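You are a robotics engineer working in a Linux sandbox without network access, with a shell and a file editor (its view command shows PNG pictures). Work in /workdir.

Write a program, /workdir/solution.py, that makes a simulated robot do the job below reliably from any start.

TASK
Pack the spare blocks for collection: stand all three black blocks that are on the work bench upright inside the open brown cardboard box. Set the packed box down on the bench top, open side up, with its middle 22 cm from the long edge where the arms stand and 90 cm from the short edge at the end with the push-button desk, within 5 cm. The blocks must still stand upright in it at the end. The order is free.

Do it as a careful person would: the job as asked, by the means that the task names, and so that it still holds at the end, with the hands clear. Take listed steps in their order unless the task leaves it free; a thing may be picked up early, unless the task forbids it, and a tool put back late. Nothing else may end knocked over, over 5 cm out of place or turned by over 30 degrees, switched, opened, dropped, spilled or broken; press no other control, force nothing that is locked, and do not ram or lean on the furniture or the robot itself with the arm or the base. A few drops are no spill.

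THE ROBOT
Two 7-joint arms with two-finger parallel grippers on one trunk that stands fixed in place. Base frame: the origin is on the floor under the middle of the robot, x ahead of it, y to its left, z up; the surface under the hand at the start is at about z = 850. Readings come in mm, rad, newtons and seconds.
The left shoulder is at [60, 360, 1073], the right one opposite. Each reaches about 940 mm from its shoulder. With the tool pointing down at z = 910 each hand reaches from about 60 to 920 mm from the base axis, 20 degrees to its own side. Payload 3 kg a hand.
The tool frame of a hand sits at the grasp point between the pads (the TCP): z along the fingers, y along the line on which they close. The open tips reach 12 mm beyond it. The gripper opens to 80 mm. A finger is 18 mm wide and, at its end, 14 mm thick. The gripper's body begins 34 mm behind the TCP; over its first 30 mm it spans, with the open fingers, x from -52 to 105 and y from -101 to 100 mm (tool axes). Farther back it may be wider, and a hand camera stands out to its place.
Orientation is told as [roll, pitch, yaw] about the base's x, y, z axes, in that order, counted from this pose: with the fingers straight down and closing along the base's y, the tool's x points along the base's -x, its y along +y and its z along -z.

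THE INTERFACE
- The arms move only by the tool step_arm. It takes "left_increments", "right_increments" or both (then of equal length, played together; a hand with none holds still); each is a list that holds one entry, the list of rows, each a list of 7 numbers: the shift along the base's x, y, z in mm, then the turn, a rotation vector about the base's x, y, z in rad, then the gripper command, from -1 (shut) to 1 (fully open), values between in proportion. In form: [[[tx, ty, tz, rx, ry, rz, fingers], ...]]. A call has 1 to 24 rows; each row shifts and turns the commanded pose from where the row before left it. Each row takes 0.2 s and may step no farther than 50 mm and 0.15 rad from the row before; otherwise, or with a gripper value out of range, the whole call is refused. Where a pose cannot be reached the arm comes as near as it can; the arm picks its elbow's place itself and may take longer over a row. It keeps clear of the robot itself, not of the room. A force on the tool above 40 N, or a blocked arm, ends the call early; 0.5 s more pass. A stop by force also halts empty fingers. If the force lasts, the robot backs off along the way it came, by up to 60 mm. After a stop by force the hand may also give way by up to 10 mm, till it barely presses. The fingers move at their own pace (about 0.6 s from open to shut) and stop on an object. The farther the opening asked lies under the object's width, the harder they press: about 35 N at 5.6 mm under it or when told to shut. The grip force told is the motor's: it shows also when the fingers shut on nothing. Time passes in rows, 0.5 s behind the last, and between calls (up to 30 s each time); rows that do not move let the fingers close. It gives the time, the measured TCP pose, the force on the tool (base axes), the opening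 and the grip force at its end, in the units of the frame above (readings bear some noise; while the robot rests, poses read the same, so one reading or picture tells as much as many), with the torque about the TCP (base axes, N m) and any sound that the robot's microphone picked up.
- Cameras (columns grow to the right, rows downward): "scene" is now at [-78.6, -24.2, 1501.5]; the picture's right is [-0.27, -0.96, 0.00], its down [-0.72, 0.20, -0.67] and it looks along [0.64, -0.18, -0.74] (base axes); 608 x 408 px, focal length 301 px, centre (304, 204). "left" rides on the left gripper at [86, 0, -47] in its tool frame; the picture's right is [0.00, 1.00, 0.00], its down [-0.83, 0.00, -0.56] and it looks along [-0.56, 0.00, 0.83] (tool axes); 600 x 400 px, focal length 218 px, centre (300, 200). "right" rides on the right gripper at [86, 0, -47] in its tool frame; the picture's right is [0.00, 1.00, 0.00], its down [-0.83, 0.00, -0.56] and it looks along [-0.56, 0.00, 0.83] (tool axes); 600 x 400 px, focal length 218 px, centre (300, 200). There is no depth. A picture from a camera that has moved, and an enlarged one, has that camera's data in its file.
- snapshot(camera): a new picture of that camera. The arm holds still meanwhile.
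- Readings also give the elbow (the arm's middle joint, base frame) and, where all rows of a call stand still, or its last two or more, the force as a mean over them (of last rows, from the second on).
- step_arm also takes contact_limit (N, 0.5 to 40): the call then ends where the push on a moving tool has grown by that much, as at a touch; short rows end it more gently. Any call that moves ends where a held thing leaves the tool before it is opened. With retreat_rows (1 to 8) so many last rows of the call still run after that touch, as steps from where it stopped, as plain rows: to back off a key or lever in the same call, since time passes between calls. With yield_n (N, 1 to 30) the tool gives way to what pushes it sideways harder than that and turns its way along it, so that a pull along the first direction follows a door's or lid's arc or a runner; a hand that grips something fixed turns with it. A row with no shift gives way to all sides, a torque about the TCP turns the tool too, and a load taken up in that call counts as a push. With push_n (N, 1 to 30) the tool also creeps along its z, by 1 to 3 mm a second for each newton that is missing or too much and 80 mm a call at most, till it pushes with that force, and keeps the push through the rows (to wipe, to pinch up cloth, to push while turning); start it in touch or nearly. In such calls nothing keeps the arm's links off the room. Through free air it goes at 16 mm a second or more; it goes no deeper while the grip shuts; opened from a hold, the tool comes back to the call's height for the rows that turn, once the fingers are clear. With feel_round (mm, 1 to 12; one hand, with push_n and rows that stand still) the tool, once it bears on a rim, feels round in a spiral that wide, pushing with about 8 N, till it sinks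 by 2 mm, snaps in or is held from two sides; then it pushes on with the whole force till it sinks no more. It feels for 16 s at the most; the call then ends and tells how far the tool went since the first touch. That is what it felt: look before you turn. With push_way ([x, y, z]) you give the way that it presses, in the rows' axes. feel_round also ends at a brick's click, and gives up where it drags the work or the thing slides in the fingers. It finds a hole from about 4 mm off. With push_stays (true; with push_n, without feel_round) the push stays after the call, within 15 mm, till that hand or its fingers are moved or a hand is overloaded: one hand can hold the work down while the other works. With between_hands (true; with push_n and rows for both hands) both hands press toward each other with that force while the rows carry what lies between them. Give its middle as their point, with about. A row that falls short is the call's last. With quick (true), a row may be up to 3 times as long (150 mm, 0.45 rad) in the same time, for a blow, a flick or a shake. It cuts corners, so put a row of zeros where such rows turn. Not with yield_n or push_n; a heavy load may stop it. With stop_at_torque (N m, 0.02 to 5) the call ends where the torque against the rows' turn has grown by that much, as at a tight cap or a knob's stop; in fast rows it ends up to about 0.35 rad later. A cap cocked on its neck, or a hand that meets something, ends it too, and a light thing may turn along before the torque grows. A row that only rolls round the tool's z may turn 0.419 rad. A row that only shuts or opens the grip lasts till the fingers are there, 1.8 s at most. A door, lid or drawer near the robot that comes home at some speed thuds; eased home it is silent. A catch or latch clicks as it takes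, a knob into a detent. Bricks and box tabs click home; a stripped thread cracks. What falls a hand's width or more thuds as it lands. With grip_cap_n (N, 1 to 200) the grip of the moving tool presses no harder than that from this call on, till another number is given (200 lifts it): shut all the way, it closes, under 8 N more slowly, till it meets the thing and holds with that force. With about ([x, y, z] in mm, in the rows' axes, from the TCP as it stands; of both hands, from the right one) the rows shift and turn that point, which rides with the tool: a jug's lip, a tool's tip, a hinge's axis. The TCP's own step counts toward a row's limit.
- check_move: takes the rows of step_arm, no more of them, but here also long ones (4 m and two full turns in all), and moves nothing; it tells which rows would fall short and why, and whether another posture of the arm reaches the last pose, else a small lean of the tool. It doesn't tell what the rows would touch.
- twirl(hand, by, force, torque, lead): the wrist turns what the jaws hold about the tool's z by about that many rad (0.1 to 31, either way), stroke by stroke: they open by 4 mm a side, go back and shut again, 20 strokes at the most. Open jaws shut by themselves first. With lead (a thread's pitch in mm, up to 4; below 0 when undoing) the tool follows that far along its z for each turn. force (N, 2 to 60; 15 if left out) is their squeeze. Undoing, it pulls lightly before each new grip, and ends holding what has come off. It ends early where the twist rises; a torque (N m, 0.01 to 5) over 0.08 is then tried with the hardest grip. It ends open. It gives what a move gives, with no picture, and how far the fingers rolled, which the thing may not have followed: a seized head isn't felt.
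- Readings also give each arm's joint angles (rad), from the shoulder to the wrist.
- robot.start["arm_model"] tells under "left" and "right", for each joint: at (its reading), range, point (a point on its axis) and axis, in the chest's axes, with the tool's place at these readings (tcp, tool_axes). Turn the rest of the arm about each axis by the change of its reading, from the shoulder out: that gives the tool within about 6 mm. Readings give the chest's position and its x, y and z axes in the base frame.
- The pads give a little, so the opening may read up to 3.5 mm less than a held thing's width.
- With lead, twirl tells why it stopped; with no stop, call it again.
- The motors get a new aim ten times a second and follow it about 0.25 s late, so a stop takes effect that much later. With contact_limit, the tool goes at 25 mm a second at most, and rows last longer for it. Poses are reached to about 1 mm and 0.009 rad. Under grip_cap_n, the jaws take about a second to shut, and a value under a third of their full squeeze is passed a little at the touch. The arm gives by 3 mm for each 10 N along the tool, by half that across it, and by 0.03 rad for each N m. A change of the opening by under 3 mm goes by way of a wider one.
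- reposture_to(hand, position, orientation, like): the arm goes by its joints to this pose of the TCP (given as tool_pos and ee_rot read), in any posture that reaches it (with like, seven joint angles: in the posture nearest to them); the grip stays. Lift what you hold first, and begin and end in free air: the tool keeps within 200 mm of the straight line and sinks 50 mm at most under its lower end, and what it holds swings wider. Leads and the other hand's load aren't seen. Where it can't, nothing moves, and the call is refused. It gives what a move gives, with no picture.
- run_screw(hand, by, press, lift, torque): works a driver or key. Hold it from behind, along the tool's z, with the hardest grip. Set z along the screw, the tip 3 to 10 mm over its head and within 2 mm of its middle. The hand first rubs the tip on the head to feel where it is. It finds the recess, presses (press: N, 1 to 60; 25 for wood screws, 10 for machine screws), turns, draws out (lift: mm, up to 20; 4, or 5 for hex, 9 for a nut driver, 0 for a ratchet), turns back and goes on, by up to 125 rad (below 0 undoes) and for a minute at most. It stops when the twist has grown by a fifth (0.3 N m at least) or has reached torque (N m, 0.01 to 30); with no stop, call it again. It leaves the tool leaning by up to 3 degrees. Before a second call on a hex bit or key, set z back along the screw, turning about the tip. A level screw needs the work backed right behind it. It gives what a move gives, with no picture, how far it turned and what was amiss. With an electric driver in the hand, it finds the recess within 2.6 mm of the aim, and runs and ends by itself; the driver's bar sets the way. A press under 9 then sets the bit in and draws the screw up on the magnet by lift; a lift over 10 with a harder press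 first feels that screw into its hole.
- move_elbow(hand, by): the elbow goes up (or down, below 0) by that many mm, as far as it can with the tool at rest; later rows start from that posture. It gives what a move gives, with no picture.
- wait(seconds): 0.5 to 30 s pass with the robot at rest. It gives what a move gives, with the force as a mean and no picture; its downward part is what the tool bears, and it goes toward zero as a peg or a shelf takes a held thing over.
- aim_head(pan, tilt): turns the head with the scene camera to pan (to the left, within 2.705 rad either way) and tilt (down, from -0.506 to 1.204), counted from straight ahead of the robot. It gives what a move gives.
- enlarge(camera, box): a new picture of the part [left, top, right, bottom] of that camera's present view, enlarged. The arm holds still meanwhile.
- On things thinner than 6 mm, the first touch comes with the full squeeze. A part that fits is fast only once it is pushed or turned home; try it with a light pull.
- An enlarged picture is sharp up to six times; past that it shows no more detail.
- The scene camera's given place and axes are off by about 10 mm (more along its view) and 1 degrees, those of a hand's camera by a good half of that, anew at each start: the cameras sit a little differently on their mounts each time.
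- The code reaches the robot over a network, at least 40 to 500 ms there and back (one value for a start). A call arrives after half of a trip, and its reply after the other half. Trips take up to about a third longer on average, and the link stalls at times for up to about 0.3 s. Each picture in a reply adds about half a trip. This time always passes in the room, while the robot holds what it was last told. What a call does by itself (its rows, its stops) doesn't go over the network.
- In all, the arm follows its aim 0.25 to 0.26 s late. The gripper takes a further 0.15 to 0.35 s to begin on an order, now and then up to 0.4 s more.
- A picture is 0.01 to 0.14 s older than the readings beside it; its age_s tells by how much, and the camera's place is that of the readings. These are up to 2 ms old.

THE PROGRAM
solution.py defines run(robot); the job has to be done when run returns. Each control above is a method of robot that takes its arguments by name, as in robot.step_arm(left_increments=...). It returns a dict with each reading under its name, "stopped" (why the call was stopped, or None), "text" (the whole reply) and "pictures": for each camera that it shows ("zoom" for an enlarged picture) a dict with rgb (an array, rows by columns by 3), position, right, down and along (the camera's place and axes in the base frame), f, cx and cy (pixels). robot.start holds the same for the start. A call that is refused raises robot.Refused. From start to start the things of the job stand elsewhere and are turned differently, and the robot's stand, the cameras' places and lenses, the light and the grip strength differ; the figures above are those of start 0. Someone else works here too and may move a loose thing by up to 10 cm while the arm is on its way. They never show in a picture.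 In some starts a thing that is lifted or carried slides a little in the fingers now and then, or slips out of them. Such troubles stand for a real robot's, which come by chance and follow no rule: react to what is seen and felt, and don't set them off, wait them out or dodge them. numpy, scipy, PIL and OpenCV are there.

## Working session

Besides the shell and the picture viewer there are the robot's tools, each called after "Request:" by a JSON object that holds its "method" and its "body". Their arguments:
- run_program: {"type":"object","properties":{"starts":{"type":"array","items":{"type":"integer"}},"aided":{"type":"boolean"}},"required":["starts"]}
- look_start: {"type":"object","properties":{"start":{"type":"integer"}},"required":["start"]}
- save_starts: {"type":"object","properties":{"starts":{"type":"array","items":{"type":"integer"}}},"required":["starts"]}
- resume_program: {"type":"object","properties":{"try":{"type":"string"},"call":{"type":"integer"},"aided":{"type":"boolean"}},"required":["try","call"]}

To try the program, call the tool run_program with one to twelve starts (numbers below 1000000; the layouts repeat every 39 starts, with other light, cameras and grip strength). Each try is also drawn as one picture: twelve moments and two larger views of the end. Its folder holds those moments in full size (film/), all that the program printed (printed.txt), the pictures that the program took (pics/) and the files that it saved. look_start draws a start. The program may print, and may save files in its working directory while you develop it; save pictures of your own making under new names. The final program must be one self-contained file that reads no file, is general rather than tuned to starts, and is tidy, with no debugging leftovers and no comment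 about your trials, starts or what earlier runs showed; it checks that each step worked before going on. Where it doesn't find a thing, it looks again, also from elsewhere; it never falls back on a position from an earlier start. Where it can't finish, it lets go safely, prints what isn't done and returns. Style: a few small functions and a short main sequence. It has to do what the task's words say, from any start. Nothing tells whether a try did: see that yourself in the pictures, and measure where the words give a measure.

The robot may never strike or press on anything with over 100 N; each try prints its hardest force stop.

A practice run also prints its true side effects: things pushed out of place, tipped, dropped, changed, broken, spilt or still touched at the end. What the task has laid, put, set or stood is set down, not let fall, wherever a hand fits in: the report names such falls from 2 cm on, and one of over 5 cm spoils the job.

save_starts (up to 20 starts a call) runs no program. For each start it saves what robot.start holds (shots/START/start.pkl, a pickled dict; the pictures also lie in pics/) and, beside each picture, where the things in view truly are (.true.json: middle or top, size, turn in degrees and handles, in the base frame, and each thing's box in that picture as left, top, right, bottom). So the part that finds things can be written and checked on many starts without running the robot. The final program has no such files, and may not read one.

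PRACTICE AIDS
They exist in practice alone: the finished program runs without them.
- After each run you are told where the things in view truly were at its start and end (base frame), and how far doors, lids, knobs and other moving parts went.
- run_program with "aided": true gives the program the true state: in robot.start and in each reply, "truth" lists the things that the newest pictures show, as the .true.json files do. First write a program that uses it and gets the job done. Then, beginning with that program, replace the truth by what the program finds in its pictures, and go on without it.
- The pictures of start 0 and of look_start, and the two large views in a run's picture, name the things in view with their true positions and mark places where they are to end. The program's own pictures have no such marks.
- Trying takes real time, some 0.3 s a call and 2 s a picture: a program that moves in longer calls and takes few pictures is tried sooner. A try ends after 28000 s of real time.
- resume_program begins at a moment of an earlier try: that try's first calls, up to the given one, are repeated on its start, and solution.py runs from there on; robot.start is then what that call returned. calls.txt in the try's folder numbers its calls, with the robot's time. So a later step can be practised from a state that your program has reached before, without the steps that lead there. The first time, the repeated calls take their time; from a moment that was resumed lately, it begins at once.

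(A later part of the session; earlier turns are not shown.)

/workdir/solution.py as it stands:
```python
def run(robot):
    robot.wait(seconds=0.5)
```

```bash
cd /workdir && wc -l core.py tail.py solution.py && sed -n 1,330p core.py
```

```text
  986 core.py
   97 tail.py
    2 solution.py
 1085 total
"""Stand three black blocks in the cardboard box and set the box down at its collection place.

The robot looks, does one thing, and looks again until the pictures show the job done.
Lengths are in mm, angles in rad. A hand pose is [x, y, z, roll, pitch, yaw] in the base frame.
"""
import heapq
import itertools
from dataclasses import dataclass, field, replace
from functools import cache, partial

import cv2
import numpy as np
from scipy.optimize import least_squares, minimize
from scipy.spatial.transform import Rotation

SIDE = {'left': 1, 'right': -1}
BENCH, BOX_FLOOR, RIM = 850, 856, 1010
BENCH_DEPTH = 800
FROM_CORNER = np.array([220, 900])           # the box's place, from the bench's front right corner
PACKING_X = 580                              # both hands reach into the box this far ahead
SLOTS = ((0, 44), (36, -44), (-36, -44))     # places in the box that leave room for the hand
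OPEN, TRAVEL = 80, 1080                      # full opening, safe TCP height
QUARTER = np.pi / 2


class Setback(Exception):
    """A step did not work; the robot has to let go and look again."""


class Slip(Setback):
    """The held thing has left the fingers."""


class Lost(Exception):
    """Something that the job needs cannot be found or reached."""


# ---------------------------------------------------------------- shapes

def corners(xs, ys, zs):
    return np.array(list(itertools.product(xs, ys, zs)), float)


def lattice(*ranges):
    return corners(*[np.linspace(a, b, int(abs(b - a) / 20) + 2) for a, b in ranges])


def spin(angle):
    return np.array([[np.cos(angle), -np.sin(angle)], [np.sin(angle), np.cos(angle)]])


def wrap(angle, period=2 * np.pi):
    return (angle + period / 2) % period - period / 2


BLOCK = np.vstack([corners((-36, 36), (-18, 18), (-48, 42)), corners((-36, 36), (-12, 12), (48,))])
LABEL = corners((-18, 18), (18,), (-45, -28))
# Which of a block's axes lie along x, y and z. A lying block's top end points along its x.
STANCES = {'upright': [0, 1, 2], 'flat': [2, 0, 1], 'on edge': [2, 1, 0]}
SHAPES = {kind: BLOCK[:, order] + [0, 0, BLOCK[:, order[2]].max()] for kind, order in STANCES.items()}
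SHAPES['upside down'] = SHAPES['upright']
SHAPES['box'] = np.vstack([
    corners((-154, 154), (-114, 114), (0,)), corners((-158, 158), (-118, 118), (160,)),
    corners((-173, 173), (-112, 112), (60,)), corners((-152, 152), (-133, 133), (60,))])
INNER, OUTER = np.array([150, 110]), np.array([158, 118])    # half sizes of the box at its rim
PAD = np.vstack([corners((-8.9, 8.9), (40.2, 48.4), (-6.3, 7.5)), corners((-5, 5), (40.2, 48.4), (10.5,))])
FINGER = np.vstack([corners((-9, 9), (0, width), (z,))
                    for width, z in ((14, 12), (14, -6), (20, -20), (26, -34))])
HAND = np.vstack([
    lattice((-16, 16), (-101, 101), (-34, -100)), lattice((-30, 30), (-80, 80), (-34, -100)),
    lattice((-52, 105), (-18, 18), (-34, -80)), corners((-45, 0, 45), (-45, 0, 45), (-120, -150)),
    corners((-70, 0, 70), (-70, 0, 70), (-180, -220, -260))])


@dataclass(frozen=True)
class Thing:
    """The box, or a block in one of its stances."""
    kind: str
    x: float
    y: float
    yaw: float
    foot: float = BENCH

    @property
    def xy(self):
        return np.array([self.x, self.y])

    @property
    def extent(self):
        """Half length, half width and height."""
        return SHAPES[self.kind].max(axis=0)

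    @property
    def boxed(self):
        return self.foot > BENCH

    def at(self, u, v):
        return self.xy + spin(self.yaw) @ [u, v]

    def local(self, points):
        return (np.asarray(points)[..., :2] - self.xy) @ spin(self.yaw)

    def place(self, points):
        return np.c_[points[:, :2] @ spin(self.yaw).T + self.xy, points[:, 2] + self.foot]

    def outline(self):
        return self.place(SHAPES[self.kind])

    def gap(self, xy):
        """Distance from the footprint."""
        return np.linalg.norm(np.maximum(abs(self.local(xy)) - self.extent[:2], 0), axis=-1)

    def offsets(self, points):
        """How far the points are beside and above the block, or the box's walls and hanging flaps."""
        side = self.gap(points)
        if self.kind == 'box':
            local = abs(self.local(points))
            flare = np.clip(0.16 * (RIM - points[:, 2:]), 0, 16)
            side = np.linalg.norm(np.maximum(local - OUTER - flare, 0), axis=1)
            side = np.maximum(side, (INNER - local).min(axis=1))
        return side, points[:, 2] - self.foot - self.extent[2]


# ---------------------------------------------------------------- hand poses

def tool_axes(pose):
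    return Rotation.from_euler('xyz', pose[3:]).as_matrix() * [-1, 1, -1]


def from_tool(pose, points):
    return pose[:3] + points @ tool_axes(pose).T


def hand_points(opening):
    finger = FINGER + [0, opening / 2, 0]
    return np.vstack([HAND, finger, finger * [1, -1, 1]])


def wrist_middle(hand, xy):
    """The yaw at which the wrist is in the middle of its range."""
    return np.arctan2(xy[1] - 360 * SIDE[hand], xy[0] - 60) - SIDE[hand] * np.pi / 4


def hand_pose(hand, xy, z, yaw=0.0, pitch=0.0):
    middle = wrist_middle(hand, xy)
    return np.array([xy[0], xy[1], z, 0, pitch, middle + wrap(yaw - middle)])


def rest_pose(hand):
    return hand_pose(hand, (330, 550 * SIDE[hand]), 1250)


def at_height(pose, z):
    return np.r_[pose[:2], z, pose[3:]]


def strain(hand, pose):
    """How awkward a pose is for the arm; infinite if it is out of reach."""
    span = np.linalg.norm(from_tool(pose, np.array([0, 0, -207])) - [60, 360 * SIDE[hand], 1073])
    twist = abs(pose[5] - wrist_middle(hand, pose))
    if not 250 < span < 780 or twist > 2.65:
        return np.inf
    return (span - 500) ** 2 / 200 + 20 * twist ** 2


# ---------------------------------------------------------------- pictures

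def ramp(value, middle, half):
    return np.clip((value - middle) / half, -1, 1)


def hull_mask(pixels, shape):
    hull = cv2.convexHull(np.round(16 * pixels).astype(np.int32))
    return cv2.fillConvexPoly(np.zeros(shape, np.uint8), hull, 1, shift=4).view(bool)


def climb(score, start, steps):
    """The nearby maximum of score."""
    simplex = np.vstack([np.zeros(len(start)), np.eye(len(start))])
    for scale in (1, 0.3):
        best = minimize(lambda x: -score(start + x * steps * scale), simplex[0], method='Nelder-Mead',
                        options={'initial_simplex': simplex, 'xatol': 0.05, 'fatol': np.inf})
        start = start + best.x * steps * scale
    return start


@dataclass
class Camera:
    """The bench's colour in a hand camera, and how the camera is turned and shifted on its mount."""
    white: tuple = (1, 1, 1)
    turn: tuple = (0, 0, 0)
    shift: tuple = (0, 0, 0)


class View:
    """A hand camera's picture. Its masks run from 1 (yes) through 0 (cannot tell) to -1 (no)."""

    def __init__(self, picture, camera):
        self.axes = np.c_[picture['right'], picture['down'], picture['along']] @ Rotation.from_rotvec(camera.turn).as_matrix()
        self.eye = picture['position'] + self.axes @ camera.shift
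        self.focal, self.centre = picture['f'], np.array([picture['cx'], picture['cy']]) - 0.5
        self.colour = cv2.GaussianBlur(picture['rgb'].astype(np.float32), (0, 0), 0.7) / np.float32(camera.white)
        self.light = self.colour.mean(axis=2)
        red, green, blue = np.moveaxis(self.colour, 2, 0)
        warmth = red - blue
        hue = (red - green) / np.maximum(warmth, 0.05)
        tint = warmth / (self.light + 0.01)
        matt = cv2.morphologyEx(self.light, cv2.MORPH_OPEN, np.ones((3, 3)))
        dim = np.interp(matt, (0.25, 0.38, 0.5, 0.7), (1, 0.4, 0, -1))
        # A block's lettering and its bluish glints do not speak against it.
        lettering = cv2.morphologyEx(dim, cv2.MORPH_CLOSE, np.ones((9, 9)))
        glint = np.minimum(ramp(tint, -0.03, -0.03), ramp(matt, 0.9, -0.1))
        self.dark = np.minimum(np.maximum(dim, np.minimum(np.maximum(lettering, glint), 0)),
                               np.interp(warmth, (0.05, 0.09, 0.12, 0.16), (1, 0, -0.2, -1)))
        self.brown = np.minimum(ramp(warmth, 0.12, 0.06), ramp(abs(hue - 0.48), 0.17, -0.04))
        self.pale = np.minimum(ramp(self.light, 0.55, 0.1), ramp(tint, 0.13, -0.05))

    def project(self, points):
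        seen = (points - self.eye) @ self.axes
        return seen[:, :2] / np.maximum(seen[:, 2:], 5) * self.focal + self.centre

    def paint(self, points):
        """The pixels that the convex hull of the points covers."""
        return hull_mask(self.project(points), self.light.shape)

    def within(self, image, points):
        """The image's values inside the convex hull of the points."""
        pixels = self.project(points)
        (left, top), (right, bottom) = np.maximum([pixels.min(axis=0), pixels.max(axis=0) + 2], 0).astype(int)
        part = image[top:bottom, left:right]
        return part[hull_mask(pixels - [left, top], part.shape)] if part.size else np.zeros(0)

    def sample(self, image, points):
        """The image's values at the points, 0 outside the picture."""
        pixels = np.round(self.project(points)).astype(int)[:, ::-1] + 1
        row, column = np.clip(pixels, 0, np.add(self.light.shape, 1)).T
        return np.pad(image, 1)[row, column]

    def discount(self, corner, pose, opening):
        """Leave out the fingers, and the floor and machines beyond the bench."""
        bench = self.paint(corners((corner[0] + 4, corner[0] + BENCH_DEPTH), (corner[1], 1000), (BENCH,)))
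        self.brown[bench & (self.dark > 0)] = 0
        finger = FINGER * [1.5, 1.4, 1.1] + [0, opening / 2 - 3, 0]
        for mask in (self.dark, self.brown):
            mask[~bench & (mask > 0)] = 0
            for part in (finger, finger * [1, -1, 1], corners((-50, 36), (-100, 100), (-32,))):
                mask[self.paint(from_tool(pose, part))] = 0
        return self


def mount_turn(pictures):
    """How the camera is turned on its mount: the rays to a feature seen twice have to meet."""
    sift, sights, pairs = cv2.SIFT_create(contrastThreshold=0.02, enable_precise_upscale=True), [], []
    for picture in pictures:
        view, (spots, looks) = View(picture, Camera()), sift.detectAndCompute(picture['rgb'], None)
        sights.append((view, np.array([[*(spot.pt - view.centre) / view.focal, 1] for spot in spots]), looks))
    for (one, rays, looks), (other, other_rays, other_looks) in itertools.combinations(sights, 2):
        i, j = np.array([(best.queryIdx, best.trainIdx) for best, second in cv2.BFMatcher().knnMatch(
            looks, other_looks, k=2) if best.distance < 0.7 * second.distance]).T
        moved = np.linalg.norm(rays[i] - other_rays[j], axis=1) > 0.05
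        pairs.append((one, rays[i[moved]], other, other_rays[j[moved]]))

    def misses(turn):
        matrix, pixels = Rotation.from_rotvec(turn).as_matrix(), [50 * turn]
        for one, rays, other, other_rays in pairs:
            normals = np.cross(rays @ (one.axes @ matrix).T, other.eye - one.eye)
            miss = np.sum(normals * (other_rays @ (other.axes @ matrix).T), axis=1) / np.linalg.norm(normals, axis=1)
            pixels.append(miss * other.focal)
        return np.concatenate(pixels)

    rough = least_squares(misses, np.zeros(3), loss='cauchy', f_scale=2).x
    return least_squares(misses, rough, loss='cauchy', f_scale=0.4).x


def mount_shift(pictures, pose, camera):
    """How far the camera sits from its given place, told by the dark finger pads; None if unclear."""
    view = View(dict(pictures[-1], rgb=np.max([picture['rgb'] for picture in pictures], axis=0)), camera)
    pads = [from_tool(pose, PAD * [1, side, 1]) for side in (1, -1)]
    dark = ramp(view.light / np.percentile(view.light[240:370, 110:490], 6), 1.6, -0.3)

    def covered(shift):
        return np.concatenate([view.within(dark, pad - view.axes @ shift) for pad in pads])

    shift = climb(lambda shift: covered(shift).sum(), max(corners(*[(-8, 0, 8)] * 3), key=lambda s: covered(s).sum()), 4)
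    return shift if covered(shift).mean() > 0.4 else None


def bench_corner(views):
    """The front right corner of the pale bench top; None if unclear."""
    xs, ys = np.arange(100, 480, 2.0), np.arange(-1250, -650, 2.0)
    pale = np.mean([view.sample(view.pale, corners(xs, ys, (BENCH,))) for view in views], axis=0)
    pale = pale.reshape(len(xs), len(ys))
    total = pale[::-1, ::-1].cumsum(axis=0).cumsum(axis=1)[::-1, ::-1]
    i, j = np.unravel_index(total.argmax(), total.shape)
    clear = i > 10 and j > 10 and max(pale[i - 10:i, j:].mean(), pale[i:, j - 10:j].mean()) < 0 < total[i, j]
    return np.array([xs[i], ys[j]]) if clear else None


# A layer is a view together with the mask in which a thing is sought.

def cover(layers, thing):
    outline = thing.outline()
    return sum(view.within(mask, outline).sum() for view, mask in layers)


def match(layers, thing):
    """How fully the thing's outline is filled in the two views that show it best."""
    filled = [view.within(mask, thing.outline()) for view, mask in layers]
    return np.mean(sorted(pixels.sum() / max(len(pixels), 400) for pixels in filled)[-2:])


def fit(layers, guess, inertia=0.0):
    """Shift and turn the guess until its outline fits; inertia holds it where the views say nothing."""
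    start, scale = np.array([guess.x, guess.y, guess.yaw]), np.array([1, 1, guess.extent[0]])

    def score(x):
        return cover(layers, Thing(guess.kind, *x, guess.foot)) - inertia * np.sum(((x - start) * scale) ** 2)

    return Thing(guess.kind, *climb(score, start, 10 / scale), guess.foot)


def search(layers, kinds, seeds, foot, tries=2):
    """The best fitting thing near any of the seed points; None if the masks show none."""
    votes = np.array([view.sample(mask, seeds) for view, mask in layers])
    seeds = seeds[(votes.max(axis=0) > 0.5) & (votes.min(axis=0) > -0.5)]
    if not len(seeds):
        return None
    score, fits = partial(cover, layers), []
    for kind in kinds:
        guesses = [max((Thing(kind, x, y, yaw, foot) for x, y, _ in seeds[::1 + len(seeds) // 60]), key=score)
```

```bash
cd /workdir && sed -n 330,680p core.py
```

```text
        guesses = [max((Thing(kind, x, y, yaw, foot) for x, y, _ in seeds[::1 + len(seeds) // 60]), key=score)
                   for yaw in np.arange(8) * np.pi / 8]
        best = guesses.index(max(guesses, key=score))
        fits += [fit(layers, guesses[best - turn]) for turn in range(0, 8, 8 // tries)]
    return max(fits, key=score)


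def without(layers, things):
    """The layers with the pixels that these things explain set aside."""
    for thing in things:
        layers = [(view, mask * ~view.paint(thing.outline())) for view, mask in layers]
    return layers


def box_layers(views):
    return [(view, view.brown) for view in views]


def block_layers(views, box, boxed):
    """The dark masks for blocks in the box, or else around it. Pixels that refute a block count double."""
    layers = []
    for view in views:
        mouth = view.paint(box.place(corners((-152, 152), (-112, 112), (RIM - BENCH,))))
        hidden = ~mouth if boxed else mouth | view.paint(box.outline()) & (view.dark < 0)
        layers.append((view, np.minimum(view.dark, 2 * view.dark) * ~hidden))
    return layers


def find_box(views, corner):
    seeds = corners(corner[0] + np.arange(100, 720, 40), np.arange(-600, 600, 40), (BENCH + 90,))
    box = search(box_layers(views), ['box'], seeds, BENCH, tries=8)
    if box and match(box_layers(views), box) > 0.35:
        return replace(box, yaw=QUARTER + wrap(box.yaw - QUARTER, np.pi))
    return None


def arrange(layers, seeds, foot, blocks):
    """Add blocks while dark pixels call for them, and revise each beside the others: (evidence, block) pairs."""
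    def best_beside(others, seeds):
        for other in others:
            seeds = seeds[other.gap(seeds) > 12]
        block = search(without(layers, others), STANCES, seeds, foot)
        return [block] if block and all(other.gap(block.xy) > 8 for other in others) else []

    def evidence(block):
        return match(without(layers, set(blocks) - {block}), block)

    while len(blocks) < 3 and (more := [block for block in best_beside(blocks, seeds) if evidence(block) > 0.2]):
        blocks = blocks + more
    for _ in range(len(blocks) * min(len(blocks), 2)):
        block, *blocks = blocks
        rest, near = without(layers, blocks), np.linalg.norm(seeds[:, :2] - block.xy, axis=1) < 30
        blocks.append(max(fit(rest, block), *best_beside(blocks, seeds[near]), block, key=partial(cover, rest)))
    return [(evidence(block), block) for block in blocks]


def find_blocks(views, box, corner):
    """The three blocks, or as many of them as the views show."""
    def explained(found):
        blocks = [block for _, block in found]
        return sum(cover(without(inside, blocks[:i]), block) - 300 for i, block in enumerate(blocks))

    inside, outside = block_layers(views, box, True), block_layers(views, box, False)
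    seeds = corners(corner[0] + np.arange(10, 700, 12), np.arange(corner[1], 900, 12), (BENCH + 28,))
    boxed = (abs(box.local(seeds)) < INNER).all(axis=1)
    slots = [Thing('upright', *box.at(*slot), box.yaw + QUARTER, BOX_FLOOR) for slot in SLOTS]
    starts = {(), tuple(block for block in slots if match(inside, block) > 0.2)}
    found = max((arrange(inside, seeds[boxed], BOX_FLOOR, list(start)) for start in starts), key=explained)
    found += arrange(outside, seeds[~boxed & (seeds[:, 0] < corner[0] + 580)], BENCH, [])
    found.sort(key=lambda pair: -pair[0])
    return [top_end_first(views, block) for evidence, block in found[:3] if evidence > 0.25]


def lettering(views, block, end):
    """How clearly white lettering shows near the block's foot (end 1) or near its top (end -1)."""
    clearest, order = 0, STANCES[block.kind]
    for view, face in itertools.product(views, (1, -1)):
        label = block.place((LABEL * [1, face, end])[:, order] + [0, 0, block.extent[2] / 2])
        normal = np.diff(block.place(np.array([[0, 0, 0], [0, face, 0]])[:, order]), axis=0)[0]
        sight = view.eye - label.mean(axis=0)
        if sight @ normal > 0.25 * np.linalg.norm(sight):
            strokes = cv2.morphologyEx(view.light, cv2.MORPH_TOPHAT, np.ones((9, 9))) * (view.dark >= 0)
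            pixels = view.within(strokes, label)
            clearest = max(clearest, pixels.sum() / max(len(pixels), 30))
    return clearest


def top_end_first(views, block):
    """Tell a block's ends apart by the lettering at its foot. A lying block's x points to its top."""
    foot, top = lettering(views, block, 1), lettering(views, block, -1)
    if block.kind != 'upright':
        return replace(block, yaw=block.yaw + np.pi * (top > foot))
    return replace(block, kind='upside down', yaw=wrap(block.yaw, np.pi)) if top > foot + 0.11 else block


# ---------------------------------------------------------------- the robot

class Bot:
    """The two arms and their cameras."""

    def __init__(self, robot):
        self.robot, self.state = robot, robot.start
        self.aim = {hand: self.pose(hand) for hand in SIDE}
        self.opening = dict.fromkeys(SIDE, OPEN)
        self.holding = []
        self.cameras, self.corner = {}, None

    def pose(self, hand):
        position, (roll, pitch, yaw) = self.state[hand + '_tool_pos'], self.state[hand + '_ee_rot']
        return hand_pose(hand, position, position[2], yaw, pitch) + [0, 0, 0, roll, 0, 0]

    def width(self, hand):
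        return self.state[hand + '_gripper_width']

    def rows(self, hand, poses):
        poses = np.vstack([self.aim[hand], poses])
        turns = Rotation.from_euler('xyz', poses[:, 3:])
        rows = np.c_[np.diff(poses[:, :3], axis=0), (turns[1:] * turns[:-1].inv()).as_rotvec(),
                     np.full(len(poses) - 1, self.opening[hand] / 40 - 1)]
        return {hand + '_increments': [rows.tolist()]}

    def can_reach(self, hand, path):
        """Whether the hand can follow the path while the other one makes way."""
        rows = {}
        for arm in SIDE:
            stops = np.vstack([self.aim[arm], path if arm == hand else [rest_pose(arm)] * len(path)])
            rows.update(self.rows(arm, np.vstack([np.linspace(a, b, 24 // len(path) + 1)[1:]
                                                  for a, b in zip(stops, stops[1:])])))
        return not self.robot.check_move(**rows).get(hand + ' hand would fall short')

    def play(self, paths, step=45, **options):
        """Send the hands through their waypoints together; True if the move was stopped."""
        paths = {hand: np.vstack([self.aim[hand], path]) for hand, path in paths.items()}
        legs = np.max([np.maximum(np.linalg.norm(np.diff(path[:, :3], axis=0), axis=1) / step,
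                                  np.linalg.norm(np.diff(path[:, 3:], axis=0), axis=1) / 0.135)
                       for path in paths.values()], axis=0)
        knots = np.r_[0, np.cumsum(legs + 1e-6)]
        pace = np.cumsum(np.r_[0.5, np.ones(int(knots[-1])), 0.5, 0])
        for times in np.split(pace / pace[-1] * knots[-1], range(24, len(pace), 24)):
            rows = {}
            for hand, path in paths.items():
                poses = np.array([np.interp(times, knots, values) for values in path.T]).T
                rows.update(self.rows(hand, poses))
                self.aim[hand] = poses[-1]
            self.state = self.robot.step_arm(**rows, **options)
            if self.state['stopped'] or 'push_n' in options:
                self.aim.update({hand: self.pose(hand) for hand in paths})
            if any(self.width(hand) < 4 or 'left the tool' in (self.state['stopped'] or '') for hand in self.holding):
                raise Slip('the load slipped')
            if self.state['stopped']:
                return True
        return False

    def drift(self, paths, step=45):
        """A move through free air that may fall short."""
        self.play(paths, step)
        self.aim.update({hand: self.pose(hand) for hand in paths})

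    def move(self, paths, step=45):
        """A move that has to arrive."""
        stopped = self.play(paths, step)
        errors = np.array([self.pose(hand) - self.aim[hand] for hand in paths])
        if stopped or np.any(abs(errors) > [8, 8, 8, 0.06, 0.06, 0.06]):
            self.aim.update({hand: self.pose(hand) for hand in paths})
            raise Setback('an arm did not arrive')

    def feel(self, poses, force=5):
        """Go slowly to the poses; True if a touch ended the move."""
        return self.play({hand: [pose] for hand, pose in poses.items()}, contact_limit=force)

    def go_above(self, poses):
        """Bring the hands over the poses at a safe height, and an idle hand out of the way."""
        self.move({hand: [at_height(poses[hand], TRAVEL) if hand in poses else rest_pose(hand)] for hand in SIDE})

    def jaws(self, openings):
        self.opening.update({hand: min(opening, OPEN) for hand, opening in openings.items()})
        rows = {}
        for hand in openings:
            rows.update(self.rows(hand, [self.aim[hand]]))
        self.state = self.robot.step_arm(**rows)

    def grip(self, hand, width):
        self.jaws({hand: 0})
        if not -8 < self.width(hand) - width < 8:
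            raise Setback('the grip missed')
        self.holding.append(hand)

    def let_go(self, hands):
        """Open a little, draw straight up, and open fully."""
        self.holding = []
        self.jaws({hand: self.width(hand) + 10 for hand in hands})
        self.drift({hand: [at_height(self.aim[hand], self.aim[hand][2] + 35)] for hand in hands}, step=15)
        self.drift({hand: [at_height(self.aim[hand], max(TRAVEL, self.aim[hand][2]))] for hand in hands})
        self.jaws(dict.fromkeys(hands, OPEN))

    def withdraw(self):
        """Set down whatever is still held and take the hands clear."""
        loaded, self.holding = [hand for hand in self.holding if self.width(hand) > 4], []
        if loaded:
            self.feel({hand: at_height(self.aim[hand], BENCH + 15) for hand in loaded})
        low = [hand for hand in SIDE if self.aim[hand][2] < TRAVEL - 10 or self.opening[hand] < OPEN]
        if low:
            self.let_go(low)

    def picture(self, hand):
        return self.robot.snapshot(camera=hand)['pictures'][hand]

    def look(self, hand):
        view = View(self.picture(hand), self.cameras[hand])
        return view.discount(self.corner, self.pose(hand), self.width(hand))

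    def spread(self, x, y, half, z, pitch):
        """Hold the hands up on either side of (x, y)."""
        self.drift({hand: [hand_pose(hand, (x, y + side * half), z, 0, pitch)] for hand, side in SIDE.items()})

    def look_from(self, *viewpoint):
        self.spread(*viewpoint)
        return [self.look(hand) for hand in SIDE]


def calibrate(bot):
    """Learn each camera's colour and mounting, and where the bench's corner is."""
    pictures = {hand: [] for hand in SIDE}
    strip = lattice((380, 520), (-800, 800), (BENCH, BENCH))
    for count, (x, half, z) in enumerate(((430, 520, 1250), (430, 560, 1110), (420, 660, 1180), (400, 780, 1230),
                                          (330, 720, 1250), (480, 620, 1230), (360, 850, 1200))):
        bot.spread(x, 0, half, z, 0.3)
        for hand, taken in pictures.items():
            taken.append(bot.picture(hand))
        if count < 3:
            continue
        for hand, taken in pictures.items():
            views = [View(picture, Camera()) for picture in taken]
            colours = np.hstack([[view.sample(view.colour[..., i], strip) for i in range(3)] for view in views])
            camera = Camera(np.median(colours[:, colours.any(axis=0)], axis=1), mount_turn(taken))
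            bot.cameras[hand] = replace(camera, shift=mount_shift(taken, bot.pose(hand), camera))
        if all(camera.shift is not None for camera in bot.cameras.values()):
            bot.corner = bench_corner([View(picture, bot.cameras['right']) for picture in pictures['right'][2:]])
            if bot.corner is not None:
                return
    raise Lost('the corner of the bench was not found')


def look_into(bot, box):
    """Views of the box from both sides and from straight above."""
    x, hand = min(box.x + 10, 660), 'left' if box.y > 0 else 'right'
    views = bot.look_from(x, box.y, 150, 1200, 0.2)
    bot.spread(x, box.y - 150 * SIDE[hand], 150, 1200, 0.2)
    return views + [bot.look(hand)]


def survey(bot, thorough):
    """Find the box and the blocks, from more viewpoints as long as any is missing."""
    views, box, blocks = [], None, []
    for viewpoint in ((330, 0, 240, 1250, 0), (400, 0, 620, 1250, 0.2), (600, 0, 330, 1250, 0.3)):
        views += bot.look_from(*viewpoint)
        if not box:
            rough = find_box(views, bot.corner)
            above = look_into(bot, rough) if rough else []
            box = rough and find_box(above, bot.corner)
            views += above
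        blocks = find_blocks(views, box, bot.corner) if box else []
        if len(blocks) == 3 and not thorough and all(block.kind != 'on edge' for block in blocks):
            break
    if not blocks:
        raise Setback('no block was found' if box else 'the box was not found')
    return Scene(box, blocks, bot.corner)


# ---------------------------------------------------------------- planning

@dataclass
class Scene:
    box: Thing
    blocks: list
    corner: np.ndarray
    stood: set = None                        # the slots in which the robot has set a block down

    def others(self, block):
        return [other for other in self.blocks if other is not block]

    def offsets(self, points, block):
        """How far the points are beside and above the box and all blocks but one."""
        return np.hstack([thing.offsets(points) for thing in [self.box] + self.others(block)])

    def clearance(self, points, block):
        """Least distance of the points from the bench, the box and all blocks but one."""
        return min(points[:, 2].min() - BENCH, np.linalg.norm(np.maximum(self.offsets(points, block), 0), axis=0).min())

    def box_way(self, xy):
        """The box's poses on its way to xy, where it is turned along the bench."""
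        shifts = [Thing('box', *point, self.box.yaw) for point in np.linspace(self.box.xy, xy, 6)]
        return shifts + [Thing('box', *xy, yaw) for yaw in np.linspace(self.box.yaw, QUARTER, 9)[1:]]

    def packing_way(self):
        """As box_way, to where the box is packed; only the box as it stands if that is near enough."""
        place = np.array([PACKING_X, self.corner[1] + FROM_CORNER[1]])
        ready = np.linalg.norm(self.box.xy - place) < 45 and abs(self.box.yaw - QUARTER) < 0.25
        return [self.box] if ready else self.box_way(place)

    def strays(self):
        """The blocks that are too near the bench's edge, the box's way or its packing place."""
        way = self.packing_way()
        return [block for block in self.blocks if not block.boxed and (
            block.x < self.corner[0] + 130 or way[-1].gap(block.xy) < 115 or min(box.gap(block.xy) for box in way) < 70)]

    def free_spots(self, block, room):
        """Other places on the front strip of the bench, with room around them and for the strays that follow."""
        way = self.packing_way()
        spots = self.corner + corners((150, 180), np.arange(250, 1600, 35), (0,))[:, :2]
        side = np.sign(spots[:, 1] - way[-1].y)
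        queue = sum(side == np.sign(other.y - way[-1].y) for other in self.strays() if other is not block)
        gaps = [box.gap(spots) - 160 * queue for box in way] + [other.gap(spots) + 30 for other in self.others(block)]
        return spots[(np.min(gaps, axis=0) > room) & (np.linalg.norm(spots - block.xy, axis=1) > 50)]

    def slot_of(self, block):
        """The slot in which the block stands upright, if any."""
        return next((slot for slot in SLOTS if block.kind == 'upright' and block.boxed
                     and np.linalg.norm(self.box.at(*slot) - block.xy) < 28), None)

    def askew(self, block):
        """How far a standing block's ends are from where its slot would have them."""
        turn = wrap(block.yaw - self.box.yaw - QUARTER, np.pi)
        return np.linalg.norm(self.box.at(*self.slot_of(block)) - block.xy) + 30 * abs(turn)


@dataclass(frozen=True)
class Grip:
    """How a hand holds a block: ahead of its middle, above its foot, turned and pitched."""
    hand: str
    ahead: float
    height: float
    turn: float
    pitch: float

    def on(self, block):
        yaw = block.yaw + self.turn
        xy = block.xy + spin(yaw) @ [self.ahead, 0]
        return hand_pose(self.hand, xy, block.foot + self.height, yaw, self.pitch)

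    def width(self, block):
        return 2 * block.extent[round(self.turn / QUARTER + 1) % 2]


@dataclass(order=True)
class Move:
    """A block's move to its target, where the hand ends in the given pose."""
    cost: float
    block: Thing = field(compare=False)
    grip: Grip = field(compare=False)
    target: Thing = field(compare=False)
```

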